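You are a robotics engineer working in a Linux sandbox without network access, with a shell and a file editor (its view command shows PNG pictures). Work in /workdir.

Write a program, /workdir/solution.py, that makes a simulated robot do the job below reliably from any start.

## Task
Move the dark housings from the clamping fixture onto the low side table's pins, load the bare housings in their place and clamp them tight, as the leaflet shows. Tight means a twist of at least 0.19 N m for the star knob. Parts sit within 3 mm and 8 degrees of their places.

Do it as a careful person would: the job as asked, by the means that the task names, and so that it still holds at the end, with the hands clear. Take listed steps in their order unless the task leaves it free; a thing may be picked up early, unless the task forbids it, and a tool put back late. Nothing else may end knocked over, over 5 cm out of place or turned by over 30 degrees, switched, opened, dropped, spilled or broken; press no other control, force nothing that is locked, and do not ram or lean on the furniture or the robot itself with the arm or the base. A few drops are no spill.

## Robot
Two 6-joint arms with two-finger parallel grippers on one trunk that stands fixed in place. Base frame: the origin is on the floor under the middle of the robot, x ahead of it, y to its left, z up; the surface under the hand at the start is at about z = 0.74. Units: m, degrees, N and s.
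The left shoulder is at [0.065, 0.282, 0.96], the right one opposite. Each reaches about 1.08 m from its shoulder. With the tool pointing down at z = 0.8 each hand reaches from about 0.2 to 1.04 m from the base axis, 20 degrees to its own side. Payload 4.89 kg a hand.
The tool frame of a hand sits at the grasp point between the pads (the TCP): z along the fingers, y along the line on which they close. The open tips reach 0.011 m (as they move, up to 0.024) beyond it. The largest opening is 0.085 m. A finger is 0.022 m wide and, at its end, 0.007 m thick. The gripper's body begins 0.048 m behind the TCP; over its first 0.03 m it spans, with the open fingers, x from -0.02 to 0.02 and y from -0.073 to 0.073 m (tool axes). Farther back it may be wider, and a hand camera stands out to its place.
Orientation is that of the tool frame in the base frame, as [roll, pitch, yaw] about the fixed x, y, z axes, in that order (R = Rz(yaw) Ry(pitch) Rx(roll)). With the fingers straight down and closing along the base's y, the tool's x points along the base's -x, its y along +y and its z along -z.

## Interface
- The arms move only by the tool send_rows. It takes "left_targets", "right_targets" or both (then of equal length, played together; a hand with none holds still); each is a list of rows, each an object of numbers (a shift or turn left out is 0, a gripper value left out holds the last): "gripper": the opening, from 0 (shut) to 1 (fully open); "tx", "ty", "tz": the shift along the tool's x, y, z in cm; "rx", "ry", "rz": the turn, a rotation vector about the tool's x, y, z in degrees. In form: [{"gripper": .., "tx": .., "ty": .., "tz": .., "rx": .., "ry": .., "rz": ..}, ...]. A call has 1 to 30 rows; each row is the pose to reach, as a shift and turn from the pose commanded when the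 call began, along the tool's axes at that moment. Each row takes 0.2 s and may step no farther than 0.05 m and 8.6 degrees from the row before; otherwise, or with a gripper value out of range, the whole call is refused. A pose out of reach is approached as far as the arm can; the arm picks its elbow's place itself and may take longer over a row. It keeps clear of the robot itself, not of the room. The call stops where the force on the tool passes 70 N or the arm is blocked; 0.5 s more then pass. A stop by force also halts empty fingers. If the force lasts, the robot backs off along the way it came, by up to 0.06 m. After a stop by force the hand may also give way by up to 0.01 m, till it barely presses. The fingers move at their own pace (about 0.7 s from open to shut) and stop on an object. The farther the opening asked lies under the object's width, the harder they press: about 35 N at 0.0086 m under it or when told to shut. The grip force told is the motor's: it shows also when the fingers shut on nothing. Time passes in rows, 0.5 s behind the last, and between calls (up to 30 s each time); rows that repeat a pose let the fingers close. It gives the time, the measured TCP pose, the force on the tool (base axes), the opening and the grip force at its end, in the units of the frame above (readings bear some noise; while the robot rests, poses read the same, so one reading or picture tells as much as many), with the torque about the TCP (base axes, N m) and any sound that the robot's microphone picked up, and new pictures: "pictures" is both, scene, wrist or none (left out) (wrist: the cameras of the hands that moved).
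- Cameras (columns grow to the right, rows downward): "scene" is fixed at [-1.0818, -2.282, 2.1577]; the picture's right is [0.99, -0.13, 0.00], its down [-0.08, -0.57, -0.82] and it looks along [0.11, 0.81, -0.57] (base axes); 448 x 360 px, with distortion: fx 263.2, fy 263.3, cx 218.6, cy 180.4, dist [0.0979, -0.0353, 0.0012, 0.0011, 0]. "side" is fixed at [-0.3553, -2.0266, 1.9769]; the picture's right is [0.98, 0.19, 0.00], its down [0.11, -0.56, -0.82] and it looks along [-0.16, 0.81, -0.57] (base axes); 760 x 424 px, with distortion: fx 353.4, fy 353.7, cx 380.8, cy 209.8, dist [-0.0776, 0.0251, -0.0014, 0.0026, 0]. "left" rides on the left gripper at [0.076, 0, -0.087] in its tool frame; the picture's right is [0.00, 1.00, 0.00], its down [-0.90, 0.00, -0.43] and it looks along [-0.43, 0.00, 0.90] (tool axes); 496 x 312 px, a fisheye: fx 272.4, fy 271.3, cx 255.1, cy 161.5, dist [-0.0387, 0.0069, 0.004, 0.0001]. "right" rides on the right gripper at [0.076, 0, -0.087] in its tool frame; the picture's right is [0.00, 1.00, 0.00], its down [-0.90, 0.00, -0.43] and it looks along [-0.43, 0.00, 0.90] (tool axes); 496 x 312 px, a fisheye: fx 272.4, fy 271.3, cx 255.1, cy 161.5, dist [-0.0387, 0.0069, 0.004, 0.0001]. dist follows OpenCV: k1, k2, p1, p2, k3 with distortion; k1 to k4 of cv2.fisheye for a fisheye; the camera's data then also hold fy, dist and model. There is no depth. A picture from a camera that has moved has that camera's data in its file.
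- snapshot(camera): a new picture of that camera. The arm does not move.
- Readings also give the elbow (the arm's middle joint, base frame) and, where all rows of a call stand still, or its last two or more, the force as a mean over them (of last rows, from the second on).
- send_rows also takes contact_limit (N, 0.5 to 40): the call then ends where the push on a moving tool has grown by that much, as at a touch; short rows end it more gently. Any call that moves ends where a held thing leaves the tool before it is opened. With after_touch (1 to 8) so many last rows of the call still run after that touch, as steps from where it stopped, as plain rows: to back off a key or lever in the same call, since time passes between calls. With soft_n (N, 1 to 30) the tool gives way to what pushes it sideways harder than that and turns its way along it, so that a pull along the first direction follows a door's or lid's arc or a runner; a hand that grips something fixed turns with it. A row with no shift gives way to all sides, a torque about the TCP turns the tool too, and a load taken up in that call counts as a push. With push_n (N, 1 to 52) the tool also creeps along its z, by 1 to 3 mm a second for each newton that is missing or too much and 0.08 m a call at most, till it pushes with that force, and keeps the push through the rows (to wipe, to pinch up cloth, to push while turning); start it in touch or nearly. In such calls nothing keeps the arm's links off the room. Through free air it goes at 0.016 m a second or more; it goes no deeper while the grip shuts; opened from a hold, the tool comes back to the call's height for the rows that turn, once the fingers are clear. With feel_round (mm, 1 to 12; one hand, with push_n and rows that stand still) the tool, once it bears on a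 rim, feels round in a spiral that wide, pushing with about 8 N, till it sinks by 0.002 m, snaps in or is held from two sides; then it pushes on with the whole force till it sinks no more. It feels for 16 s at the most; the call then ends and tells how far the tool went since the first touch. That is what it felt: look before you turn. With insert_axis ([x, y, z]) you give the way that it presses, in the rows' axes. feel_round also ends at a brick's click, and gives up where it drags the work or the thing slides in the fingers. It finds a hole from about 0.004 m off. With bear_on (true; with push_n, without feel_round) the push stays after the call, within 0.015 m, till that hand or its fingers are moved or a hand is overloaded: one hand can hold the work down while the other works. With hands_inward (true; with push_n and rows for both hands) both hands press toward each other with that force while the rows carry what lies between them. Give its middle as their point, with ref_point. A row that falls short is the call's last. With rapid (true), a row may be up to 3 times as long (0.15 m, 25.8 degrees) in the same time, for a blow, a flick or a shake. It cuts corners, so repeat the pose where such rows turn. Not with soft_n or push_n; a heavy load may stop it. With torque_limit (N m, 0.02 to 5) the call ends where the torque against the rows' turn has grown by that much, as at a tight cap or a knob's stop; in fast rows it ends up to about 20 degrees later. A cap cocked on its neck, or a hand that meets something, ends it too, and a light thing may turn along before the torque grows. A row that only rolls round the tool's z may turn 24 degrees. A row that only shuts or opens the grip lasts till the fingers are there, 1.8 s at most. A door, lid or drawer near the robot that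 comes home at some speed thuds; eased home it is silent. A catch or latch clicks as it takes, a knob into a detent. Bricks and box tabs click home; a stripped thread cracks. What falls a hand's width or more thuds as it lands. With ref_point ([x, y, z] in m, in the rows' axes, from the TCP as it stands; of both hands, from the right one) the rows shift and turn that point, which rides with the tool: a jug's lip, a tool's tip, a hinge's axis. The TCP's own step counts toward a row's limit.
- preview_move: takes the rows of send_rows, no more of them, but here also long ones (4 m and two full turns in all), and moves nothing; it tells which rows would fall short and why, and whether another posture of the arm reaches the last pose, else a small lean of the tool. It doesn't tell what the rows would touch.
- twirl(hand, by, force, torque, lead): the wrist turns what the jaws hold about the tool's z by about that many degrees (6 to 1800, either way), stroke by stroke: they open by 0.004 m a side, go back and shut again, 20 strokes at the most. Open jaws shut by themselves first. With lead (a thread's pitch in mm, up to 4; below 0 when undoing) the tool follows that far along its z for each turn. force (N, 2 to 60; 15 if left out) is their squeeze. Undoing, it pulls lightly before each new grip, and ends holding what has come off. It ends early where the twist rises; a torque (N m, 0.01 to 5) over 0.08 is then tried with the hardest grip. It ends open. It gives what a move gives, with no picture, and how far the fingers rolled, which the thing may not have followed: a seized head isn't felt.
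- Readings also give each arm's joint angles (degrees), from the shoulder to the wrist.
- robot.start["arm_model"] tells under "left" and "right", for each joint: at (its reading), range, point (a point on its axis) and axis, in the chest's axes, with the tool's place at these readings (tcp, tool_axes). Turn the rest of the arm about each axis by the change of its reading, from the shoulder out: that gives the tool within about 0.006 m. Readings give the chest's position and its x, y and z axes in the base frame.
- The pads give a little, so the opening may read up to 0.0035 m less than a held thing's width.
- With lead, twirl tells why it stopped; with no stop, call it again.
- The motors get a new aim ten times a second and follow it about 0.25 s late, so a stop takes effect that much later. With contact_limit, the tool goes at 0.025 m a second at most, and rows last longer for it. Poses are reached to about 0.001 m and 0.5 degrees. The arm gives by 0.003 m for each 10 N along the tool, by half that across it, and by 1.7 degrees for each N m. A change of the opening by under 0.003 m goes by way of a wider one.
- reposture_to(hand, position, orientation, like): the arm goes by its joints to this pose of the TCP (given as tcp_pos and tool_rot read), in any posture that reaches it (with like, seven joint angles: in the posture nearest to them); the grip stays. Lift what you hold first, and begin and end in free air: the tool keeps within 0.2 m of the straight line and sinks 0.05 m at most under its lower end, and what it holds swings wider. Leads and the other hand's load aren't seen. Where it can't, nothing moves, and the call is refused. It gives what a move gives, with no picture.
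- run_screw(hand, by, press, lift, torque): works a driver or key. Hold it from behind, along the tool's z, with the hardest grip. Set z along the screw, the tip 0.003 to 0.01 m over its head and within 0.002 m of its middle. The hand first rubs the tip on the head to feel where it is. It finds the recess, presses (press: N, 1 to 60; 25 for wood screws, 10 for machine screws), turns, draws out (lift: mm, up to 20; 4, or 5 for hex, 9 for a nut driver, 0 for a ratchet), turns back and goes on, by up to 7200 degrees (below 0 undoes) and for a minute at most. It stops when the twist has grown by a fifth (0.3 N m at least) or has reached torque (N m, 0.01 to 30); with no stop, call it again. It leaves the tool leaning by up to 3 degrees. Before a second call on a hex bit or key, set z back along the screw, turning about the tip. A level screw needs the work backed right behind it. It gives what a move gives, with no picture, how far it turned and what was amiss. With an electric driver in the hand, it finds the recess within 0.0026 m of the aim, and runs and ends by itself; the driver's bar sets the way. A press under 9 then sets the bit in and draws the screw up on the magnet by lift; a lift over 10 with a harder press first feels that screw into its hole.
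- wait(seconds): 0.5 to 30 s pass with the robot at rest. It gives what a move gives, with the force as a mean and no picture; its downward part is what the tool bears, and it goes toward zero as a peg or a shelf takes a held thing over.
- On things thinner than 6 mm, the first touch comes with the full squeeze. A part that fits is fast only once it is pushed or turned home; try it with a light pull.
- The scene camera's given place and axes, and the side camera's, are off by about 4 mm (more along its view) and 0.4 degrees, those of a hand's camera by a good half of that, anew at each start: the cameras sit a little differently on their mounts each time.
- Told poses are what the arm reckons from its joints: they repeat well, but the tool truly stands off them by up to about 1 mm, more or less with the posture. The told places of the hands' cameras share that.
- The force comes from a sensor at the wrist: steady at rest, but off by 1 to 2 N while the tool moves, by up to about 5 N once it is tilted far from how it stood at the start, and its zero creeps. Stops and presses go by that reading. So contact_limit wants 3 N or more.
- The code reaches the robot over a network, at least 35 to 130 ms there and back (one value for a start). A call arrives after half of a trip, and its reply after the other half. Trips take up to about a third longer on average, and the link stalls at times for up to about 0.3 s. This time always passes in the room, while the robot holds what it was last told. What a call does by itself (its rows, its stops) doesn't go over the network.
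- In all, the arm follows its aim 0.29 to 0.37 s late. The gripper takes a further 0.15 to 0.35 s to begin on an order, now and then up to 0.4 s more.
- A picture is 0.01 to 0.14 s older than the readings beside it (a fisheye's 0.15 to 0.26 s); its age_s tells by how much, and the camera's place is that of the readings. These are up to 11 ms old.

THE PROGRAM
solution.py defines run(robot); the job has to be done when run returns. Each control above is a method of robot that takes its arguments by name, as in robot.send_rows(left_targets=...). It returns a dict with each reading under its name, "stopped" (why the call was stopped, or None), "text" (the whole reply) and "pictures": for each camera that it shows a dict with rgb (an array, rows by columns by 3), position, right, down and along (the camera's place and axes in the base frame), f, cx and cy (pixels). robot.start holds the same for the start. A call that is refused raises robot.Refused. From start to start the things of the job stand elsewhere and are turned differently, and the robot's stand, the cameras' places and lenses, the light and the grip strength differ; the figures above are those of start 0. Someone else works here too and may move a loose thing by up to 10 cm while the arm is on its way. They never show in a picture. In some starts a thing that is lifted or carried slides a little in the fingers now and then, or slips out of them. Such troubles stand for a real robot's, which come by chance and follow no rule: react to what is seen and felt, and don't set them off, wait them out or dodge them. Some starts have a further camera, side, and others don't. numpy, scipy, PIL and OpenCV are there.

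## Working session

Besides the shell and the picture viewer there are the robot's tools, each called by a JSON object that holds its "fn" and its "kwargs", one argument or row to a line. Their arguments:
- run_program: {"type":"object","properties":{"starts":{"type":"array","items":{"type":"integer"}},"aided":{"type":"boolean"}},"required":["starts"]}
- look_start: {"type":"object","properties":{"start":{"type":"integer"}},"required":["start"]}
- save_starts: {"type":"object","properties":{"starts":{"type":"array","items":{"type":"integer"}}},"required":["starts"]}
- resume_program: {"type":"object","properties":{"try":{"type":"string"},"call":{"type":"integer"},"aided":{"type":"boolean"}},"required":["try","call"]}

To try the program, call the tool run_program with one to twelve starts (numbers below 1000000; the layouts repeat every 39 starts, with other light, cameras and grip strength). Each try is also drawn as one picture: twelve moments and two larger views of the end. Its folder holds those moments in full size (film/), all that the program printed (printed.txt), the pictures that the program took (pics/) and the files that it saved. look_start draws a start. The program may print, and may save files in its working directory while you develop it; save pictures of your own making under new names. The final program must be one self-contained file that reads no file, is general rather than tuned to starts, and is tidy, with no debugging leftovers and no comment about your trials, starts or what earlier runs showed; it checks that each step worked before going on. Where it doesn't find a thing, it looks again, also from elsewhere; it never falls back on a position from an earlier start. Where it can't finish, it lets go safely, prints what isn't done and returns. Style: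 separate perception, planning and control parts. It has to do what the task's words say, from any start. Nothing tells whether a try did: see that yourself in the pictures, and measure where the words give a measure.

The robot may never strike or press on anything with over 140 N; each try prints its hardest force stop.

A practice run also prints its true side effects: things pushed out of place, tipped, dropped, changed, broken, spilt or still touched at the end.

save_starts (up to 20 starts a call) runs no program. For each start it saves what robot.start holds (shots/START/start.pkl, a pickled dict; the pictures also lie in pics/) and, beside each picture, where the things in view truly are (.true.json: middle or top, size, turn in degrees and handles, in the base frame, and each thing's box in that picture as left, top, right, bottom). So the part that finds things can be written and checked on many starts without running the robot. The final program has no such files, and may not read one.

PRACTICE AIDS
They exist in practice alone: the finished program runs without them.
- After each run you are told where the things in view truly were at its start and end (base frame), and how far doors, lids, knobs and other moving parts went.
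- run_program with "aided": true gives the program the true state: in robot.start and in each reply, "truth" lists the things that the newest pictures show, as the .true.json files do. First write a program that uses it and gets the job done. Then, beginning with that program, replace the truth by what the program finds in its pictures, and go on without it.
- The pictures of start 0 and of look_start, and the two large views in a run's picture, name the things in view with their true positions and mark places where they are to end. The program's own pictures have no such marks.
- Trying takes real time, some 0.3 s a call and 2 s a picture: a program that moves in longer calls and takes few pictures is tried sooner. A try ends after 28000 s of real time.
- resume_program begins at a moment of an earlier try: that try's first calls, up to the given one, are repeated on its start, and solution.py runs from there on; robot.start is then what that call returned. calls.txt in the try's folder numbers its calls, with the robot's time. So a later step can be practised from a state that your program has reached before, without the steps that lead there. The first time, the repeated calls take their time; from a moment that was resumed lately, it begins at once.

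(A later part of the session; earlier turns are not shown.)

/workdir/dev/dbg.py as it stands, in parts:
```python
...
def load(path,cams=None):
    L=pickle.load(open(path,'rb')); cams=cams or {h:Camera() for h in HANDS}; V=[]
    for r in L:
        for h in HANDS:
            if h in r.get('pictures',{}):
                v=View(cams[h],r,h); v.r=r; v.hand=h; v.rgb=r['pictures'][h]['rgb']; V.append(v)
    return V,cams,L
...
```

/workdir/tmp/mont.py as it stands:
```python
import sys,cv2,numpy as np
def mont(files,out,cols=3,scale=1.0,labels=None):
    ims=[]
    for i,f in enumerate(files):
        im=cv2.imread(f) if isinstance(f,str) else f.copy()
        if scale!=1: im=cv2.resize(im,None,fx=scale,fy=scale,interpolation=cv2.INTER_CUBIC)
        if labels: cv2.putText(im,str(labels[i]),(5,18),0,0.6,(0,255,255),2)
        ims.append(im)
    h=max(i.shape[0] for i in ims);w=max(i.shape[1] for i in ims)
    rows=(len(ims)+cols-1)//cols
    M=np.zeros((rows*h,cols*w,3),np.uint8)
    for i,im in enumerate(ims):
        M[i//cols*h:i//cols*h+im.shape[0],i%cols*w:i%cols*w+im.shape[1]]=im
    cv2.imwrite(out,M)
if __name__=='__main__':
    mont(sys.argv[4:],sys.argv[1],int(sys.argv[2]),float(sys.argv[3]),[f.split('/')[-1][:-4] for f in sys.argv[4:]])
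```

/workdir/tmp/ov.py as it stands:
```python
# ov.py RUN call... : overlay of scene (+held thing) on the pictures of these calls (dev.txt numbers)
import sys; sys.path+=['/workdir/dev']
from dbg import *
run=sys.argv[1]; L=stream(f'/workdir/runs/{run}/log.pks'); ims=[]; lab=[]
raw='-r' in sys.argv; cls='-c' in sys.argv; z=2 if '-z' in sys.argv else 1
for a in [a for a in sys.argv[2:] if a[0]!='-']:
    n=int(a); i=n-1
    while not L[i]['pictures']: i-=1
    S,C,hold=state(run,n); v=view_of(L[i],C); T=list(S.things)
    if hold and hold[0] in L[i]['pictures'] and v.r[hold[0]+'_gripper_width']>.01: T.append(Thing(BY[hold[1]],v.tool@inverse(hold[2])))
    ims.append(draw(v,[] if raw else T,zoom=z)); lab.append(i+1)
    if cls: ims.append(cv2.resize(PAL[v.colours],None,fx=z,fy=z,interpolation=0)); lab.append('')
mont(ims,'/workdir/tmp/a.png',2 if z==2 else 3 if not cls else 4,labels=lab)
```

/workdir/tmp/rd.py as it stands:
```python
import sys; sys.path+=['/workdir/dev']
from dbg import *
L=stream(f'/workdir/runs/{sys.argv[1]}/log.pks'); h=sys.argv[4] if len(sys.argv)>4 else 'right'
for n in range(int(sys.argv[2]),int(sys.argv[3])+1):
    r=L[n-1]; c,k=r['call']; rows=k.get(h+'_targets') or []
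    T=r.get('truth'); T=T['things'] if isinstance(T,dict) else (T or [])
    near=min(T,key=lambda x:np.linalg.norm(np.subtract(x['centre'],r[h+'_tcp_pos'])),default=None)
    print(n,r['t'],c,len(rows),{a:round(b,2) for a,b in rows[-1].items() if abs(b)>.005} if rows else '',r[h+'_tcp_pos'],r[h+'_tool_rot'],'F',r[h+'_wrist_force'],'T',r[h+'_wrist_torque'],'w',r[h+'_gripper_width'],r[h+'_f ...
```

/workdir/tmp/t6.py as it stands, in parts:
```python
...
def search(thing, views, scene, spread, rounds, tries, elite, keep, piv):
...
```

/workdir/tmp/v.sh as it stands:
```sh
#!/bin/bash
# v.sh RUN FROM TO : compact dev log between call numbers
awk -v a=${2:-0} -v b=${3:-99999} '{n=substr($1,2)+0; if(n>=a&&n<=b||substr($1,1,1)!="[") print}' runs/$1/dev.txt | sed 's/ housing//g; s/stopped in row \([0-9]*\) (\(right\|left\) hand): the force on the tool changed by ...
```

View /workdir/tmp/a.png

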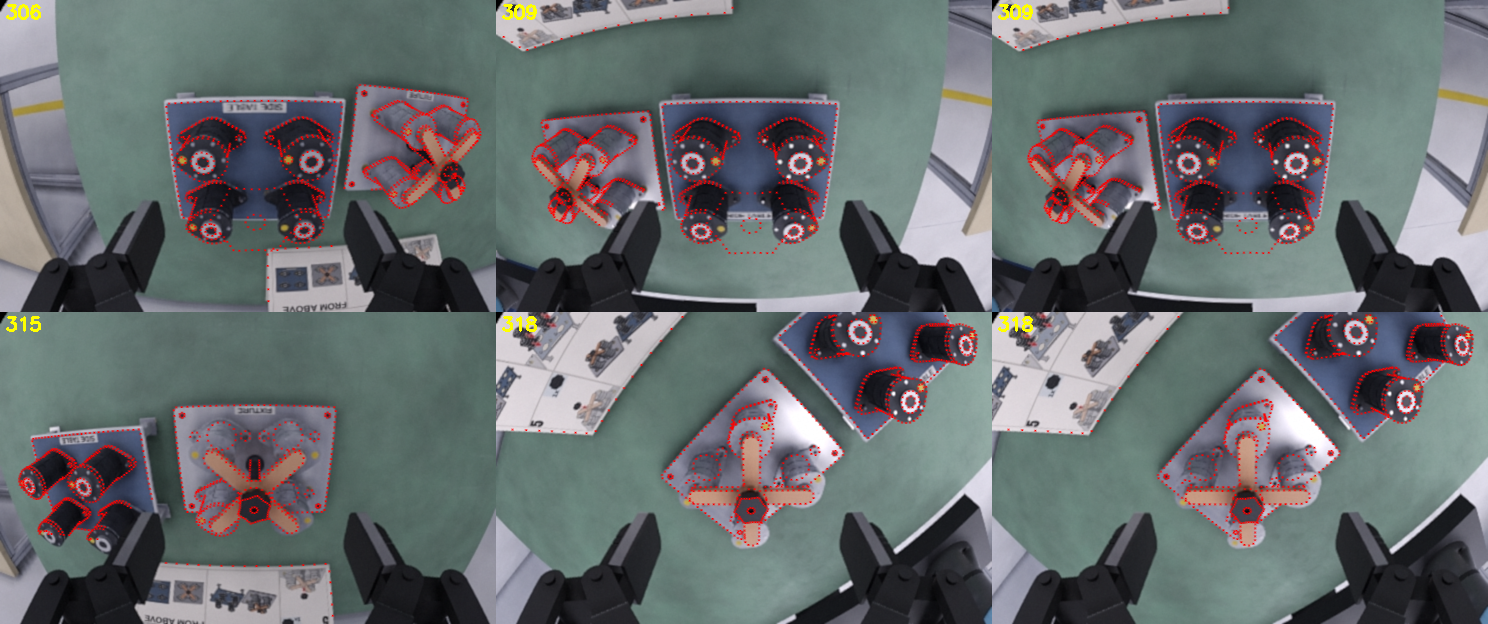

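```bash
cd /workdir && tmp/v.sh 016_start1056 150 345 | grep -v 'no place\|RECOVER' | head -75
```

```text
[155 345s] grip yaw0.6 tilt0.6 at[-2.4 -1. 51.7] sp22 w 49.2 edge 0.54 ERR [-2. 0.3 1.3] dyaw -0.7 lean 0.6/0
[159 354s] SEAT [ 0.7733 -0.3016 0.766 ] station [ 0.7233 -0.2496]
[160 355s] grip yaw0.0 tilt0.3 at[-3.4 0.6 51.8] sp22 w 49.2 edge 0.55 ERR [-0.6 0.1 0.5] dyaw 0.4 lean 0.8/0
[162 359s] grip yaw-0.2 tilt0.4 at[-3.5 0.4 51.9] sp22 w 49.2 edge 0.55 ERR [-0.4 -0.3 0.9] dyaw 0.1 lean 0.1/0
[164 364s] stop r13 [0.7748, -0.2983, 0.8188] F [1.6, 0.4, -3.3] T [-0.06, 0.06, 0.02]
[164 364s] seated; station [ 0.7242 -0.2504]
[168 370s] confirm bare (0.7741 -0.3016 0.8092) yaw -90.1 lean 0.3 fit 0.59 ERR [-0.9 0.4 1.2] dyaw -0.1 lean 0.3/0
[168 370s] PICK right bare (0.8749 -0.1675 0.7820) yaw -112.8 lean 0.0 yaw-0.0 tilt0.0 at[-2. 0. 53.] sp22
[171 375s] confirm bare (0.8748 -0.1675 0.7820) yaw -113.0 lean 0.0 fit 0.62 ERR [-1.2 0.5 0. ] dyaw -1.0 lean 0.0/0
[173 379s] confirm bare (0.8749 -0.1676 0.7820) yaw -112.9 lean 0.0 fit 0.45 ERR [-1.1 0.4 0. ] dyaw -0.9 lean 0.0/0
[179 395s] grip yaw0.2 tilt0.6 at[-1.7 0.7 50.6] sp22 w 49.2 edge 0.51 ERR [-0.9 -0.4 0.7] dyaw -0.1 lean 0.6/0
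[184 408s] SEAT [ 0.6742 -0.1984 0.7661] station [ 0.7242 -0.2504]
[185 409s] grip yaw0.6 tilt0.3 at[-1.6 -1.8 50.9] sp22 w 49.2 edge 0.53 ERR [-1.8 0.5 1.2] dyaw -0.4 lean 0.7/0
[187 413s] grip yaw0.1 tilt0.3 at[-1.7 -1.9 51.1] sp22 w 49.2 edge 0.53 ERR [-2. 0.4 1. ] dyaw -0.4 lean 0.1/0
[189 417s] stop r13 [0.6752, -0.1996, 0.8179] F [1.0, 0.6, -2.1] T [-0.12, 0.08, -0.01]
[189 417s] seated; station [ 0.7232 -0.2495]
[193 423s] confirm bare (0.6737 -0.1981 0.8091) yaw 90.0 lean 0.5 fit 0.55 ERR [-1.3 -0.1 1.1] dyaw -0.0 lean 0.5/0
[193 423s] PICK right bare (0.9483 0.0211 0.7820) yaw 104.1 lean 0.0 yaw135.0 tilt30.0 at[ 0.4 -2.1 59.9] sp22
[199 438s] confirm bare (0.9475 0.0198 0.7820) yaw 105.4 lean 0.0 fit 0.74 ERR [-1.5 -0.2 0. ] dyaw 0.4 lean 0.0/0
[201 442s] confirm bare (0.9476 0.0199 0.7820) yaw 105.2 lean 0.0 fit 0.63 ERR [-1.4 -0.1 0. ] dyaw 0.2 lean 0.0/0
[207 456s] grip yaw135.5 tilt29.8 at[ 0.6 -2.5 59.7] sp22 w 53.6 edge 0.56 ERR [-1.5 -0.9 -0.3] dyaw -0.4 lean 0.6/1
[211 468s] SEAT [ 0.6732 -0.3015 0.7661] station [ 0.7232 -0.2495]
[212 469s] grip yaw135.6 tilt31.4 at[ 1.4 -0.3 60.1] sp22 w 53.6 edge 0.54 ERR [-0.3 1. -0.6] dyaw 0.3 lean 1.8/0
[214 473s] grip yaw135.7 tilt31.5 at[ 1.4 -0.4 60.1] sp22 w 53.6 edge 0.60 ERR [-0.2 1.2 -0.3] dyaw -0.4 lean 0.7/1
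[216 477s] stop r11 [0.6744, -0.3024, 0.8325] F [3.8, 1.0, -2.2] T [0.04, 0.05, -0.12]
[218 480s] grip yaw136.3 tilt32.1 at[ 1.5 -0.2 59.8] sp22 w 53.6 edge 0.59 ERR [-0.5 0.4 0. ] dyaw 0.3 lean 0.2/1
[220 484s] stop r11 [0.6747, -0.3022, 0.8326] F [4.3, 2.2, -3.0] T [-0.1, 0.11, -0.06]
[222 486s] grip yaw136.7 tilt32.5 at[ 1.5 -0.2 60.1] sp22 w 53.6 edge 0.62 ERR [-0.8 0.9 -0.2] dyaw 0.6 lean 0.3/1
[224 489s] grip yaw136.7 tilt32.7 at[ 1.7 -0.5 59.7] sp22 w 53.6 edge 0.62 ERR [-1.1 0.9 0.4] dyaw 0.1 lean 0.2/1
[226 493s] stop r10 [0.6747, -0.3023, 0.833] F [1.8, 2.0, -4.5] T [-0.14, 0.14, -0.02]
[228 495s] grip yaw137.0 tilt32.5 at[ 1.3 -0.2 59.9] sp22 w 53.1 edge 0.63 ERR [-0.9 0.9 0. ] dyaw 0.4 lean 0.8/2
[230 498s] grip yaw137.1 tilt32.2 at[ 1.3 -0.5 60.1] sp22 w 53.1 edge 0.62 ERR [-0.9 1.1 0.2] dyaw 0.2 lean 0.2/1
[232 501s] stop r10 [0.6731, -0.3026, 0.8339] F [1.8, 1.6, -3.4] T [-0.12, 0.05, 0.0]
[234 504s] grip yaw137.3 tilt32.3 at[ 1.2 -0.5 59.8] sp22 w 53.1 edge 0.59 ERR [-1.2 0.6 0.4] dyaw -0.4 lean 0.3/0
[236 507s] grip yaw137.3 tilt32.4 at[ 1.1 -0.4 59.8] sp22 w 53.1 edge 0.60 ERR [-0.8 0.9 -0.1] dyaw 0.1 lean 0.2/1
[238 511s] stop r10 [0.6742, -0.3013, 0.8331] F [3.1, 0.9, -3.9] T [-0.1, 0.04, -0.06]
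[240 513s] grip yaw137.8 tilt32.0 at[ 1.2 -0.1 60.1] sp22 w 53.1 edge 0.61 ERR [-1.1 0.4 -0.4] dyaw -0.3 lean 0.4/1
[242 516s] grip yaw137.7 tilt31.9 at[ 1. -0.2 60.2] sp22 w 53.1 edge 0.62 ERR [-1.1 0.2 -0.2] dyaw -0.3 lean 0.8/1
[244 520s] stop r11 [0.6741, -0.3028, 0.8325] F [2.1, 4.0, -4.0] T [-0.03, 0.13, -0.09]
[245 521s] !! _seat the bare doesn't go onto its seat
[247 523s] grip yaw138.1 tilt31.7 at[ 1.1 -0.1 60.1] sp22 w 52.9 edge 0.59 ERR [-1.6 1.2 -0.2] dyaw -0.1 lean 1.2/1
[250 531s] RELAY [ 0.5 -0.2999 0.74 ] lean 0
[251 532s] grip yaw137.8 tilt31.8 at[ 2.7 -1.5 59.9] sp22 w 52.9 edge 0.60 ERR [-2. 0.2 0.4] dyaw 0.6 lean 0.4/1
[253 538s] stop r14 [0.5033, -0.3016, 0.8002] F [0.7, 1.0, -3.4] T [-0.18, 0.03, -0.1]
[257 545s] confirm bare (0.5007 -0.3001 0.7820) yaw -0.6 lean 0.0 fit 0.74 ERR [-2.3 -0.1 0. ] dyaw -0.6 lean 0.0/0
[270 577s] LOOKED [ 0.5 -0.3] missing []
[270 577s] PICK right bare (0.5007 -0.3001 0.7820) yaw -0.6 lean 0.0 yaw-0.0 tilt0.0 at[-2. 0. 53.] sp22
[273 583s] confirm bare (0.5011 -0.2997 0.7820) yaw -0.1 lean 0.0 fit 0.62 ERR [-1.9 0.3 0. ] dyaw -0.1 lean 0.0/0
[275 587s] confirm bare (0.5013 -0.2996 0.7820) yaw -0.2 lean 0.0 fit 0.49 ERR [-1.7 0.4 0. ] dyaw -0.2 lean 0.0/0
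[281 600s] grip yaw0.3 tilt0.3 at[-2.3 -0.6 51.8] sp22 w 49.2 edge 0.52 ERR [-1.5 0.7 1.2] dyaw -0.2 lean 0.4/0
[284 608s] SEAT [ 0.6735 -0.3016 0.766 ] station [ 0.7234 -0.2495]
[285 608s] grip yaw0.3 tilt0.1 at[-3.9 1. 51.6] sp22 w 49.2 edge 0.54 ERR [-0.7 -0.2 0.6] dyaw 0.1 lean 0.5/0
[287 613s] grip yaw0.4 tilt0.0 at[-3.9 0.8 51.8] sp22 w 49.2 edge 0.58 ERR [-0.7 0. 0.9] dyaw -0.0 lean 0.4/0
[289 617s] stop r13 [0.6746, -0.298, 0.8187] F [0.5, 0.9, -3.0] T [-0.13, 0.03, -0.01]
[289 617s] seated; station [ 0.7239 -0.25 ]
[293 624s] confirm bare (0.6738 -0.3019 0.8093) yaw -89.3 lean 0.5 fit 0.60 ERR [-1.2 0.1 1.3] dyaw 0.7 lean 0.5/0
[293 624s] PICK left spider (0.8552 0.1818 0.7500) yaw 5.6 lean 0.0 yaw-90.0 tilt0.0 at[ 0. 0. 23.5] sp22
[299 637s] confirm spider (0.8549 0.1829 0.7500) yaw 5.5 lean 0.0 fit 0.55 ERR [-1.1 1.9 0. ] dyaw -0.5 lean 0.0/0
[301 641s] confirm spider (0.8549 0.1832 0.7500) yaw 5.5 lean 0.0 fit 0.43 ERR [-1.1 2.2 0. ] dyaw -0.5 lean 0.0/0
[307 655s] grip yaw-90.0 tilt0.0 at[ 0.3 -2.1 22.4] sp22 w 49.7 edge 0.62 ERR [-0.5 1.9 2.2] dyaw -0.3 lean 0.1/0
[309 657s] grip yaw-89.9 tilt0.1 at[ 0.4 -2.3 22.2] sp22 w 49.7 edge 0.61 ERR [-0.6 2.1 2.4] dyaw -0.4 lean 0.0/0
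[311 660s] grip yaw-89.9 tilt0.1 at[ 0.4 -2.3 22.2] sp22 w 49.7 edge 0.61 ERR [-0.6 2.1 2.4] dyaw -0.4 lean 0.0/0
[313 662s] grip yaw-89.9 tilt0.2 at[ 0.4 -2.3 22.2] sp22 w 49.7 edge 0.61 ERR [-0.6 2.1 2.4] dyaw -0.4 lean 0.1/0
[315 665s] grip yaw-89.9 tilt0.2 at[ 0.4 -2.3 22.2] sp22 w 49.7 edge 0.61 ERR [-0.6 2.1 2.4] dyaw -0.4 lean 0.1/0
[317 667s] grip yaw-89.9 tilt0.2 at[ 0.4 -2.3 22.2] sp22 w 49.7 edge 0.61 ERR [-0.6 2.1 2.4] dyaw -0.4 lean 0.1/0
[319 670s] grip yaw-89.9 tilt0.1 at[ 0.4 -2.3 22.2] sp22 w 49.7 edge 0.61 ERR [-0.6 2.1 2.4] dyaw -0.4 lean 0.0/0
[321 672s] grip yaw-89.9 tilt0.2 at[ 0.4 -2.3 22.2] sp22 w 49.7 edge 0.61 ERR [-0.6 2.1 2.4] dyaw -0.4 lean 0.1/0
[323 674s] grip yaw-89.9 tilt0.2 at[ 0.4 -2.3 22.2] sp22 w 49.7 edge 0.60 ERR [-0.6 2.1 2.4] dyaw -0.4 lean 0.1/0
[325 677s] grip yaw-89.9 tilt0.1 at[ 0.4 -2.3 22.2] sp22 w 49.7 edge 0.62 ERR [-0.6 2.1 2.4] dyaw -0.4 lean 0.1/0
[327 679s] grip yaw-89.9 tilt0.2 at[ 0.4 -2.3 22.2] sp22 w 49.7 edge 0.61 ERR [-0.6 2.1 2.4] dyaw -0.4 lean 0.1/0
[329 682s] grip yaw-89.9 tilt0.2 at[ 0.4 -2.3 22.2] sp22 w 49.7 edge 0.62 ERR [-0.6 2.1 2.4] dyaw -0.4 lean 0.1/0
[331 684s] grip yaw-89.9 tilt0.2 at[ 0.4 -2.2 22.2] sp22 w 49.7 edge 0.61 ERR [-0.6 2.1 2.4] dyaw -0.4 lean 0.1/0
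[333 686s] grip yaw-89.9 tilt0.2 at[ 0.4 -2.3 22.2] sp22 w 49.7 edge 0.62 ERR [-0.6 2.1 2.4] dyaw -0.4 lean 0.1/0
[334 688s] grip yaw-89.9 tilt0.1 at[ 0.4 -2.3 22.2] sp22 w 49.7 edge 0.62 ERR [-0.6 2.1 2.4] dyaw -0.4 lean 0.1/0
[336 694s] stop r12 [0.8553, 0.1833, 0.7642] F [-1.4, -0.3, 2.9] T [0.06, 0.12, 0.0]
```

```bash
cd /workdir && grep -n '!!' runs/016_start1061/dev.txt | head -6 | cut -c1-100; grep -n '!!' runs/016_start1053/dev.txt | cut -c1-100; grep -n '!!' runs/016_start1058/dev.txt | head -2| cut -c1-100; grep -n '!!' runs/016_start1065/dev.txt | head -1| cut -c1-100;  grep -n '!!' runs/016_start1059/dev.txt | head -2| cut -c1-100; grep -n '!!' runs/016_start105[45]/dev.txt runs/016_start1063/dev.txt | grep dark | cut -c1-130
```

```text
4:[31 86s] !! _confirm the dark housing isn't where it was expected
45:[140 326s] !! _confirm the dark housing isn't where it was expected
68:[199 452s] !! _confirm the bare housing isn't where it was expected
103:[280 614s] !! _seat the bare housing doesn't go onto its seat
132:[357 778s] !! _confirm the bare housing isn't where it was expected
141:[426 977s] !! _confirm the bare housing isn't where it was expected
92:[251 531s] !! _seat the bare housing doesn't go onto its seat
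109:[305 652s] !! _confirm the bare housing isn't where it was expected
149:[408 1030s] !! advance the star knob binds before it bears on the spider
136:[462 1312s] !! _confirm the bare housing isn't where it was expected
151:[572 1665s] !! pick the star knob is caught
113:[332 926s] !! _confirm the bare housing isn't where it was expected
87:[236 516s] !! pick the right hand didn't get through: stopped in row 11 (right hand): the held th
94:[266 589s] !! pick the right hand didn't get through: stopped in row 10 (right hand): the held th
runs/016_start1054/dev.txt:13:[54 125s] !! _confirm the dark housing isn't where it was expected
runs/016_start1055/dev.txt:3:[29 80s] !! _confirm the dark housing isn't where it was expected
runs/016_start1063/dev.txt:41:[122 262s] !! _confirm the dark housing isn't where it was expected
```

```bash
cd /workdir && tmp/v.sh 016_start1061 243 281 | grep -v ' grip ' | head -20; tmp/v.sh 016_start1061 315 520 | head -42;  echo; tmp/v.sh 016_start1053 212 252 | grep -v ' grip '
```

```text
[248 568s] SEAT [ 0.576 -0.1001 0.766 ] station [ 0.6259 -0.1522]
[253 576s] stop r8 [0.5752, -0.1037, 0.8329] F [-0.1, -1.1, -1.6] T [0.12, -0.04, -0.01]
[257 582s] stop r8 [0.5752, -0.1034, 0.8331] F [-0.4, -1.1, -0.6] T [0.02, -0.03, 0.01]
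[261 588s] stop r8 [0.5765, -0.1044, 0.8329] F [-0.1, -0.7, -2.0] T [0.05, -0.02, 0.0]
[267 596s] stop r8 [0.5737, -0.1045, 0.8332] F [-0.6, -1.1, -0.1] T [0.06, -0.07, 0.0]
[273 604s] stop r8 [0.5751, -0.1034, 0.8329] F [0.0, -1.0, -0.9] T [0.02, 0.04, -0.01]
[279 613s] stop r8 [0.5756, -0.1054, 0.8327] F [0.1, -0.8, -1.8] T [0.04, 0.01, 0.01]
[280 614s] !! _seat the bare doesn't go onto its seat
[280 614s] RECOVER
[317 700s] grip yaw0.3 tilt0.4 at[-2.4 0.3 52.7] sp22 w 49.3 edge 0.52 ERR [ 0.9 -1.3 0.5] dyaw -0.9 lean 0.2/0
[320 705s] SEAT [ 0.6741 -0.1028 0.766 ] station [ 0.624 -0.1546]
[321 706s] grip yaw0.5 tilt0.4 at[-2.2 0.4 52.5] sp22 w 49.3 edge 0.55 ERR [ 0.6 -1.5 0.3] dyaw -1.0 lean 0.3/0
[323 710s] grip yaw0.3 tilt0.4 at[-2.2 0.4 52.7] sp22 w 49.3 edge 0.55 ERR [ 1. -1.6 0.1] dyaw -0.3 lean 0.2/0
[325 715s] stop r13 [0.6752, -0.1026, 0.8187] F [-0.1, -0.6, -1.6] T [0.16, 0.0, 0.08]
[325 715s] seated; station [ 0.6254 -0.1534]
[329 721s] confirm bare (0.6757 -0.1005 0.8083) yaw 89.5 lean 0.2 fit 0.55 ERR [ 0.7 -2.5 0.3] dyaw -0.5 lean 0.2/0
[329 721s] PICK right bare (0.4124 -0.0913 0.7820) yaw -149.7 lean 0.0 yaw180.0 tilt0.0 at[-2. 0. 53.] sp22
[332 728s] confirm bare (0.4124 -0.0911 0.7820) yaw -149.7 lean 0.0 fit 0.74 ERR [ 0.4 -2.1 0. ] dyaw 0.3 lean 0.0/0
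[334 732s] confirm bare (0.4124 -0.0910 0.7820) yaw -149.9 lean 0.0 fit 0.62 ERR [ 0.4 -2. 0. ] dyaw 0.1 lean 0.0/0
[340 745s] grip yaw-179.8 tilt0.5 at[-1.8 -0.8 52.5] sp22 w 49.3 edge 0.54 ERR [-0. -1.6 0.4] dyaw -0.7 lean 0.7/0
[343 751s] SEAT [ 0.575 -0.205 0.766] station [ 0.6254 -0.1534]
[344 752s] grip yaw-179.5 tilt0.2 at[-2.1 -0.5 52.8] sp22 w 49.3 edge 0.51 ERR [ 0.5 -1.7 0.4] dyaw -0.8 lean 0.4/1
[346 756s] grip yaw-179.6 tilt0.2 at[-2.4 -0.3 52.8] sp22 w 49.3 edge 0.49 ERR [ 0.3 -1.9 0.3] dyaw -0.7 lean 0.1/0
[348 760s] stop r13 [0.5751, -0.2015, 0.8193] F [0.7, -1.2, -2.6] T [0.15, 0.04, 0.01]
[348 760s] seated; station [ 0.6255 -0.1522]
[352 767s] confirm bare (0.5754 -0.2043 0.8084) yaw -90.4 lean 0.4 fit 0.60 ERR [ 0.4 -2.3 0.4] dyaw -0.4 lean 0.4/0
[352 767s] PICK right bare (0.8388 -0.7994 0.7709) yaw -94.6 lean 94.3 yaw60.0 tilt90.0 at[ 2.2 3.5 42. ] sp22
[357 778s] !! _confirm the bare isn't where it was expected
[357 778s] confirm bare (0.8395 -0.8276 0.7704) yaw -67.3 lean 88.5 fit 0.01 ERR [ 164.5 -625.6 -37.6] dyaw 22.7 lean 88.5/0
[357 778s] RECOVER
[366 796s] LOOKED [ 0.84 -0.8 ] missing ['bare']
[400 894s] LOOKED [ 0.5 -0.65] missing ['bare']
[410 923s] LOOKED [ 0.5 -0.25] missing ['bare']
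[420 957s] LOOKED [0.5 0.15] missing []
[420 957s] SURVEY missing []
[420 957s] PICK left bare (0.7719 -0.0882 0.7698) yaw -79.2 lean 89.4 yaw-120.0 tilt75.0 at[-1.7 -3.2 44.1] sp22
[426 977s] !! _confirm the bare isn't where it was expected
[426 977s] confirm bare (0.7663 -0.0858 0.7697) yaw -83.2 lean 88.3 fit 0.07 ERR [-5.7 4.2 3.7] dyaw 178.8 lean 88.3/91
[426 977s] RECOVER
[440 1014s] LOOKED [ 0.77 -0.09] missing ['bare']
[474 1120s] LOOKED [ 0.5 -0.65] missing ['bare']
[483 1149s] LOOKED [ 0.5 -0.25] missing []
[483 1149s] SURVEY missing []
[483 1149s] PICK right bare (0.5822 -0.8352 0.7705) yaw 164.7 lean 95.2 yaw135.0 tilt45.0 at[ 3.3 -5. 42. ] sp22
[488 1166s] !! _confirm the bare isn't where it was expected
[488 1166s] confirm bare (0.5774 -0.8554 0.7703) yaw 150.2 lean 94.6 fit 0.03 ERR [ 2.4 -653.4 -37.7] dyaw -119.8 lean 94.6/0
[489 1168s] RECOVER
[502 1201s] LOOKED [ 0.58 -0.84] missing ['bare']

[221 488s] SEAT [ 0.5259 -0.05 0.7661] station [ 0.5759 -0.1021]
[226 496s] stop r7 [0.5256, -0.0548, 0.8324] F [-0.2, -0.1, -2.0] T [-0.03, -0.04, 0.04]
[230 502s] stop r7 [0.5259, -0.055, 0.8326] F [-0.2, 0.2, -1.6] T [-0.08, -0.06, 0.03]
[234 507s] stop r7 [0.5266, -0.055, 0.8328] F [-0.5, 0.7, -0.9] T [0.02, -0.05, 0.03]
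[240 515s] stop r9 [0.5245, -0.054, 0.8288] F [-0.3, 1.8, -3.0] T [-0.01, -0.01, 0.0]
[246 524s] stop r9 [0.5255, -0.0528, 0.8267] F [-1.2, 2.2, -2.2] T [0.08, -0.05, -0.03]
[250 530s] stop r7 [0.5254, -0.0562, 0.8325] F [-0.3, 0.1, -2.3] T [0.02, -0.07, 0.01]
[251 531s] !! _seat the bare doesn't go onto its seat
[251 531s] RECOVER
```

```bash
cd /workdir && tmp/v.sh 016_start1061 0 12 | head -3; tmp/v.sh 016_start1061 180 258 ; tmp/v.sh 016_start1061 281 316;  tmp/v.sh 016_start1053 212 226; python3 tmp/ov.py 016_start1061 249 251 -z
```

```text
[181 415s] confirm bare (0.7680 -0.1282 0.7820) yaw 174.6 lean 0.0 fit 0.56 ERR [ 1. -2.2 0. ] dyaw -0.4 lean 0.0/0
[187 429s] grip yaw-0.1 tilt0.3 at[-1.8 -1. 55.1] sp22 w 49.6 edge 0.55 ERR [ 0.2 -2.3 -0.1] dyaw 0.5 lean 0.6/0
[190 436s] SEAT [ 0.6751 -0.1003 0.766 ] station [ 0.6251 -0.1523]
[191 437s] grip yaw0.1 tilt0.1 at[-1.3 0.5 55.1] sp22 w 49.6 edge 0.55 ERR [ 0.4 -2.2 0.6] dyaw -0.4 lean 0.4/1
[193 441s] grip yaw0.7 tilt0.1 at[-1.4 0.4 54.9] sp22 w 49.6 edge 0.54 ERR [ 1.1 -2.1 0.2] dyaw -0.5 lean 0.2/0
[195 446s] stop r13 [0.6753, -0.1011, 0.8212] F [0.1, -0.6, -1.6] T [0.07, -0.03, 0.0]
[195 446s] seated; station [ 0.6256 -0.152 ]
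[199 452s] !! _confirm the bare isn't where it was expected
[199 452s] confirm bare (0.6764 -0.1000 0.8081) yaw 90.4 lean 1.1 fit 0.08 ERR [-95.6 -10. 42.1] dyaw -7.6 lean 1.1/91
[199 452s] RECOVER
[208 475s] LOOKED [ 0.68 -0.1 ] missing []
[208 475s] PICK right bare (0.5544 0.1245 0.7820) yaw -3.8 lean 0.0 yaw-0.0 tilt0.0 at[-2. 0. 53.] sp22
[211 486s] confirm bare (0.5554 0.1244 0.7820) yaw -3.4 lean 0.0 fit 0.66 ERR [ 1.4 -1.6 0. ] dyaw 0.6 lean 0.0/0
[213 490s] confirm bare (0.5553 0.1243 0.7820) yaw -3.4 lean 0.0 fit 0.64 ERR [ 1.3 -1.7 0. ] dyaw 0.6 lean 0.0/0
[219 504s] grip yaw-0.2 tilt0.2 at[-1.8 0.8 51.7] sp22 w 49.3 edge 0.54 ERR [ 0.2 -1.9 0.5] dyaw 0.4 lean 0.4/1
[222 510s] SEAT [ 0.6755 -0.2041 0.766 ] station [ 0.6256 -0.152 ]
[223 511s] grip yaw-0.0 tilt0.2 at[-2.4 -0. 51.8] sp22 w 49.3 edge 0.57 ERR [ 0.4 -2.1 0.8] dyaw -0.1 lean 0.3/0
[225 515s] grip yaw-0.1 tilt0.2 at[-2.5 -0.5 51.9] sp22 w 49.3 edge 0.57 ERR [ 0.1 -2.2 0.9] dyaw -0.0 lean 0.2/1
[227 520s] stop r13 [0.6754, -0.2015, 0.8185] F [0.6, 0.0, -1.4] T [0.02, 0.06, 0.02]
[227 520s] seated; station [ 0.6259 -0.1522]
[231 527s] confirm bare (0.6749 -0.2040 0.8085) yaw -90.7 lean 0.3 fit 0.58 ERR [-0.1 -2. 0.5] dyaw -0.7 lean 0.3/0
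[231 527s] PICK left bare (0.8342 0.1536 0.7820) yaw -85.4 lean 0.0 yaw-0.0 tilt0.0 at[-2. 0. 53.] sp22
[236 539s] confirm bare (0.8344 0.1533 0.7820) yaw -86.2 lean 0.0 fit 0.66 ERR [-0.6 -1.7 0. ] dyaw -0.2 lean 0.0/0
[238 544s] confirm bare (0.8344 0.1533 0.7820) yaw -86.1 lean 0.0 fit 0.52 ERR [-0.6 -1.7 0. ] dyaw -0.1 lean 0.0/0
[244 557s] grip yaw-0.4 tilt0.4 at[-2. 0.4 52.3] sp22 w 49.3 edge 0.54 ERR [-1. -1. 1.1] dyaw 0.1 lean 0.4/0
[248 568s] SEAT [ 0.576 -0.1001 0.766 ] station [ 0.6259 -0.1522]
[249 569s] grip yaw0.5 tilt0.6 at[-2.2 -1. 51.9] sp22 w 49.3 edge 0.56 ERR [-1.3 1.6 0.3] dyaw -0.5 lean 0.9/1
[251 573s] grip yaw0.2 tilt0.6 at[-2. -0.9 52.2] sp22 w 49.3 edge 0.54 ERR [-0.9 1.1 0.5] dyaw 0.1 lean 0.2/0
[253 576s] stop r8 [0.5752, -0.1037, 0.8329] F [-0.1, -1.1, -1.6] T [0.12, -0.04, -0.01]
[255 578s] grip yaw0.0 tilt0.7 at[-1.8 -1. 52.3] sp22 w 49.3 edge 0.54 ERR [-0.9 0.6 0.5] dyaw -0.3 lean 0.3/1
[257 582s] stop r8 [0.5752, -0.1034, 0.8331] F [-0.4, -1.1, -0.6] T [0.02, -0.03, 0.01]
[282 616s] grip yaw0.2 tilt0.5 at[-2. -1.2 52.1] sp22 w 49.3 edge 0.57 ERR [-1.6 1. 0.9] dyaw -0.4 lean 0.5/1
[287 630s] RELAY [ 0.41 -0.0901 0.74 ] lean 0
[288 631s] grip yaw0.2 tilt0.2 at[-2.8 -0.4 52.1] sp22 w 49.3 edge 0.57 ERR [-1.4 -1.2 0.8] dyaw -0.2 lean 0.5/1
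[290 638s] stop r14 [0.4124, -0.0881, 0.7928] F [0.1, -1.3, -1.1] T [0.15, 0.02, -0.01]
[294 644s] confirm bare (0.4099 -0.0895 0.7820) yaw -149.4 lean 0.0 fit 0.52 ERR [-2.1 -0.5 0. ] dyaw -0.4 lean 0.0/0
[306 674s] LOOKED [ 0.41 -0.09] missing []
[306 674s] PICK right bare (0.4219 -0.0143 0.7820) yaw 89.3 lean 0.0 yaw-0.0 tilt0.0 at[-2. 0. 53.] sp22
[309 682s] confirm bare (0.4218 -0.0138 0.7820) yaw 89.6 lean 0.0 fit 0.64 ERR [ 0.8 -1.8 0. ] dyaw 0.6 lean 0.0/0
[311 686s] confirm bare (0.4218 -0.0138 0.7820) yaw 89.2 lean 0.0 fit 0.48 ERR [ 0.8 -1.8 0. ] dyaw 0.2 lean 0.0/0
[216 474s] grip yaw-15.0 tilt0.6 at[-3.4 -0.4 52. ] sp22 w 49.5 edge 0.52 ERR [ 1.2 -0.5 0.3] dyaw 0.1 lean 0.5/0
[221 488s] SEAT [ 0.5259 -0.05 0.7661] station [ 0.5759 -0.1021]
[222 488s] grip yaw-15.3 tilt0.6 at[-4. 1.1 51.4] sp22 w 49.5 edge 0.59 ERR [0.7 0.5 0.7] dyaw 0.3 lean 0.3/0
[224 492s] grip yaw-15.2 tilt0.5 at[-3.8 1.2 51.6] sp22 w 49.5 edge 0.64 ERR [1.5 0.4 1.4] dyaw 0.2 lean 0.3/0
[226 496s] stop r7 [0.5256, -0.0548, 0.8324] F [-0.2, -0.1, -2.0] T [-0.03, -0.04, 0.04]
```

View /workdir/tmp/a.png

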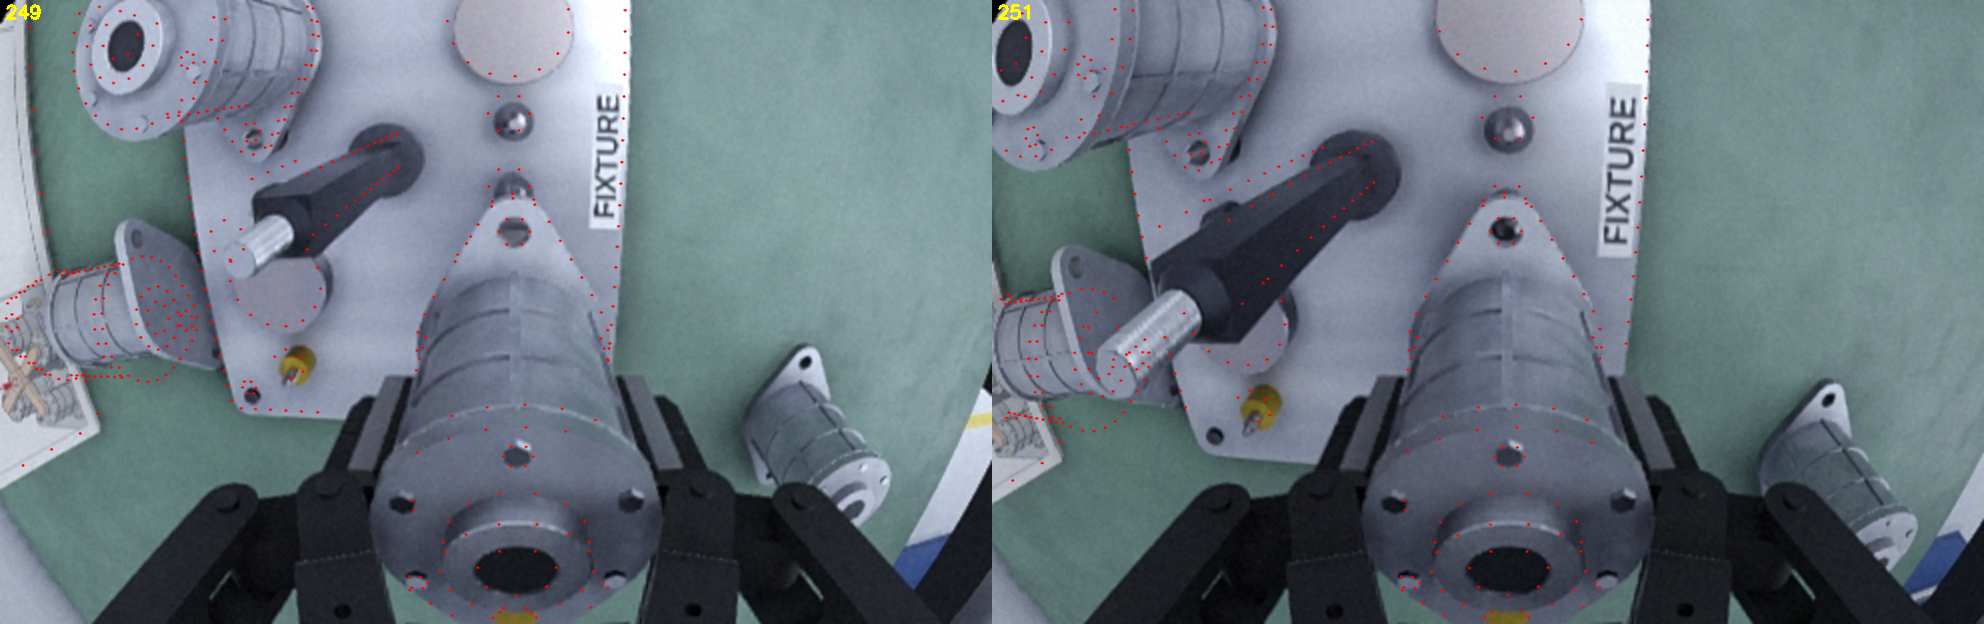

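```bash
cd /workdir && python3 tmp/rd.py 016_start1061 194 200 | cut -c1-260; python3 tmp/ov.py 016_start1061 193 199 -r; python3 tmp/rd.py 016_start1059 233 237 | cut -c1-260;  python3 tmp/rd.py 016_start1059 263 267 | cut -c1-260; tmp/v.sh 016_start1059 225 285 | grep -v confirm
```

```text
194 442.2 send_rows 1 {'tx': -0.01, 'ty': 0.04, 'tz': 0.02, 'ry': 0.24, 'rz': -0.48} [0.6748, -0.1015, 0.8425] [179.9, -0.4, -89.3] F [0.2, -0.7, -2.6] T [0.07, 0.03, -0.02] w 0.0496 27.0 ([0.675, -0.098, 0.829], 91.0, 0) {} 
195 445.5 send_rows 13 {'tx': -0.03, 'ty': -0.05, 'tz': 2.66, 'ry': -0.36, 'rz': 0.01} [0.6753, -0.1011, 0.8212] [-180.0, -0.2, -89.3] F [0.1, -0.6, -1.6] T [0.07, -0.03, 0.0] w 0.0496 26.2 ([0.675, -0.098, 0.808], 91.0, 0) {} stopped in row 13 (r
196 446.4 send_rows 1 {'tz': 0.25} [0.6753, -0.1011, 0.8212] [-180.0, -0.2, -89.3] F [-1.1, -1.0, 4.3] T [0.02, 0.07, 0.01] w 0.0496 27.3 ([0.675, -0.098, 0.808], 91.0, 0) {} 
197 448.5 send_rows 1 {'gripper': 0.72} [0.6751, -0.1013, 0.8201] [179.8, -0.2, -89.3] F [-1.8, -0.9, -2.9] T [0.11, 0.05, -0.01] w 0.0608 0.1 ([0.678, -0.098, 0.811], 90.0, 4) {} 
198 451.1 send_rows 9 {'tz': -9.89} [0.6755, -0.1012, 0.9178] [180.0, -0.2, -89.3] F [-0.1, 0.1, -0.3] T [-0.03, -0.01, -0.01] w 0.0611 0.1 ([0.772, -0.09, 0.766], 98.0, 91) {} 
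199 452.0 send_rows 1 {} [0.6755, -0.1012, 0.9176] [180.0, -0.2, -89.3] F [-0.3, -0.1, -0.6] T [-0.01, -0.03, -0.01] w 0.0611 0.1 ([0.772, -0.09, 0.766], 98.0, 91) {} 
200 455.2 wait 0  [0.6755, -0.1012, 0.9176] [180.0, -0.2, -89.3] F [0.0, -0.1, -0.2] T [-0.01, 0.01, -0.01] w 0.0611 0.0 ([0.772, -0.09, 0.766], 98.0, 91) {} 
233 508.5 send_rows 1 {} [0.6173, 0.2358, 0.7638] [180.0, 0.2, 130.1] F [-0.4, -1.0, 4.0] T [-0.1, 0.23, 0.01] w 0.0499 21.3 ([0.617, 0.236, 0.75], 130.0, 0) {} 
234 512.2 send_rows 11 {'tx': -0.02, 'ty': -0.01, 'tz': -4.23, 'ry': 0.2} [0.6177, 0.2362, 0.8053] [180.0, 0.2, 130.1] F [0.0, 0.9, -0.3] T [-0.11, 0.01, 0.0] w 0.0 12.1 ([0.617, 0.236, 0.75], 131.0, 0) {} stopped in row 11 (r
235 513.8 send_rows 1 {'gripper': 0.72} [0.6177, 0.2362, 0.8053] [180.0, 0.2, 130.1] F [-0.1, 1.0, -0.2] T [-0.13, -0.02, 0.0] w 0.0611 0.0 ([0.617, 0.236, 0.75], 131.0, 0) {} 
236 515.8 send_rows 6 {'tz': -5.82} [0.6178, 0.2362, 0.8635] [180.0, 0.1, 130.1] F [-0.2, 0.6, -0.3] T [-0.09, -0.03, 0.0] w 0.0611 0.0 ([0.617, 0.236, 0.75], 131.0, 0) {} 
237 518.9 wait 0  [0.6178, 0.2363, 0.8635] [180.0, 0.2, 130.1] F [-0.2, 0.5, -0.3] T [-0.06, -0.05, 0.0] w 0.0611 0.1 ([0.617, 0.236, 0.75], 131.0, 0) {} 
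263 583.2 send_rows 1 {} [0.618, 0.2359, 0.7642] [180.0, 0.1, -138.5] F [0.0, 0.2, 1.1] T [-0.03, -0.02, -0.01] w 0.0499 20.6 ([0.618, 0.236, 0.75], 132.0, 0) {} 
264 585.7 send_rows 11 {'ty': 0.01, 'tz': -4.21, 'ry': 0.1, 'rz': 0.26} [0.6182, 0.2358, 0.7952] [179.7, -0.3, -138.5] F [0.8, 0.2, 0.4] T [-0.01, 0.12, -0.01] w 0.0 16.8 ([0.619, 0.237, 0.75], 131.0, 0) {} stopped in row 10 (r
265 587.2 send_rows 1 {'gripper': 0.72} [0.6181, 0.2359, 0.7954] [179.8, -0.3, -138.5] F [0.5, 0.3, 0.8] T [-0.05, 0.06, -0.01] w 0.0616 0.0 ([0.619, 0.237, 0.75], 131.0, 0) {} 
266 589.4 send_rows 7 {'tz': -6.81} [0.6181, 0.2361, 0.8631] [179.8, -0.3, -138.5] F [0.5, 1.3, -0.3] T [-0.17, 0.06, 0.0] w 0.0616 0.1 ([0.619, 0.237, 0.75], 131.0, 0) {} 
267 592.5 wait 0  [0.6181, 0.2361, 0.8631] [179.8, -0.3, -138.5] F [0.3, 1.4, 0.0] T [-0.18, 0.04, -0.01] w 0.0616 0.1 ([0.619, 0.237, 0.75], 131.0, 0) {} 
[234 512s] stop stopped in row 11 (right hand): the held thing left the tool; the comm [0.6177, 0.2362, 0.8053] F [0.0, 0.9, -0.3] T [-0.11, 0.01, 0.0]
[236 516s] !! pick the right hand didn't get through: stopped in row 11 (right hand): the held thing left the tool; the commanded pose is now the measured one
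[236 516s] RECOVER
[251 554s] LOOKED [0.62 0.23] missing []
[251 554s] PICK right spider (0.6173 0.2356 0.7500) yaw 40.1 lean 0.0 yaw-0.0 tilt0.0 at[-0. 0. 23.5] sp22
[264 586s] stop stopped in row 10 (right hand): the held thing left the tool; the comm [0.6182, 0.2358, 0.7952] F [0.8, 0.2, 0.4] T [-0.01, 0.12, -0.01]
[266 589s] !! pick the right hand didn't get through: stopped in row 10 (right hand): the held thing left the tool; the commanded pose is now the measured one
[266 589s] RECOVER
[280 626s] LOOKED [0.62 0.24] missing []
[280 626s] PICK right spider (0.6179 0.2358 0.7500) yaw 41.2 lean 0.0 yaw90.0 tilt0.0 at[-0. -0. 23.5] sp22
```

View /workdir/tmp/a.png

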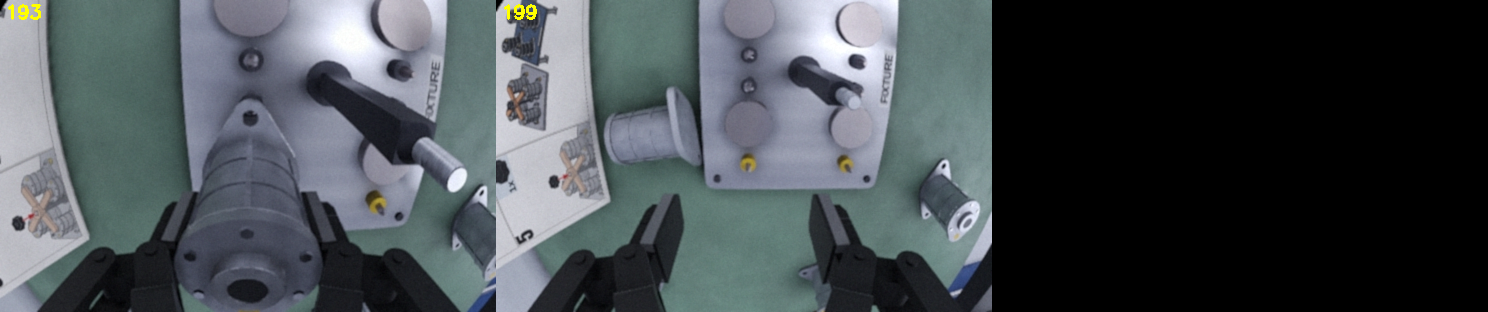

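```bash
cd /workdir && cat > tmp/slides.py <<'E'
import re,glob,sys,numpy as np
for f in sorted(glob.glob(f'/workdir/runs/{sys.argv[1]}_*/dev.txt')):
    out=[]; p=None; n=0
    for l in open(f):
        m=re.search(r'yaw(-?[\d.]+) tilt([\d.]+) at\[(.*?)\]',l)
        if not m: continue
        v=np.r_[float(m[1]),float(m[2]),np.array(m[3].split(),float)]
        if 'PICK' in l: p=v; name=l.split()[4]; told=0; n+=1
        elif p is not None:
            d=v-p; d[0]=(d[0]+180)%360-180
            if (abs(d[0])>3 or abs(d[1])>3 or abs(d[4])>2.5 or np.hypot(d[2],d[3])>3.5) and told<1:
                out.append(f"{l.split()[0][1:]}:{name} {np.round(d,1).tolist()}"); told+=1
    print(f.split('/')[-2],n,out)
E
python3 tmp/slides.py 016; grep -c . /dev/null; python3 - <<'E'
import sys,glob; sys.path+=['/workdir/dev']
from dbg import *
for d in sorted(glob.glob('runs/016_*')):
    F=[]
    with open(d+'/log.pks','rb') as f:
        for i in range(300):
            try: r=pickle.load(f)
            except EOFError: break
            if r['call'][1].get('right_targets')==[{'gripper':0.0}]: F.append(round(r['right_finger_force']))
    print(d[-4:],F)
E
```

```text
016_start1053 12 ['61:dark [0.1, 0.5, -0.1, -1.9, 3.8]', '355:spider [0.1, 0.1, -0.9, 1.4, 3.3]']
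016_start1054 12 []
016_start1055 11 []
016_start1056 10 ['247:bare [3.1, 1.7, 0.7, 2.0, 0.2]']
016_start1058 16 []
016_start1059 12 []
016_start1060 10 []
016_start1061 25 []
016_start1062 10 ['186:bare [0.4, 0.5, 0.1, -1.2, -2.6]']
016_start1063 16 ['291:star [-0.1, 1.1, 0.2, 1.8, -3.3]']
016_start1064 11 ['294:star [0.5, 0.9, -1.2, 0.6, -3.2]']
016_start1065 11 ['276:star [-0.4, 0.4, -0.2, -0.2, 2.6]']
0
1053 [26, 27, 26, 26, 26, 26, 26, 26]
1054 [22, 21, 21, 21, 21, 22, 21, 21, 22, 22]
1055 [31, 33, 32, 32, 32, 32, 32, 32, 33, 32]
1056 [37, 38, 37, 36, 37, 37, 37, 36, 37]
1058 [22, 22, 22, 23, 22, 22, 22, 22, 22, 22, 23]
1059 [20, 20, 20, 20, 20, 20, 20, 21, 21, 21]
1060 [36, 36, 36, 36, 36, 36, 36, 36, 36]
1061 [27, 26, 26, 28, 27, 27]
1062 [34, 34, 34, 35, 34, 34, 34, 34, 35, 34]
1063 [34, 34, 34, 34, 33, 34, 35, 35, 34, 34]
1064 [36, 36, 36, 36, 36, 36, 36, 36, 36]
1065 [29, 29, 29, 29, 29, 29, 29, 29, 30, 29]
```

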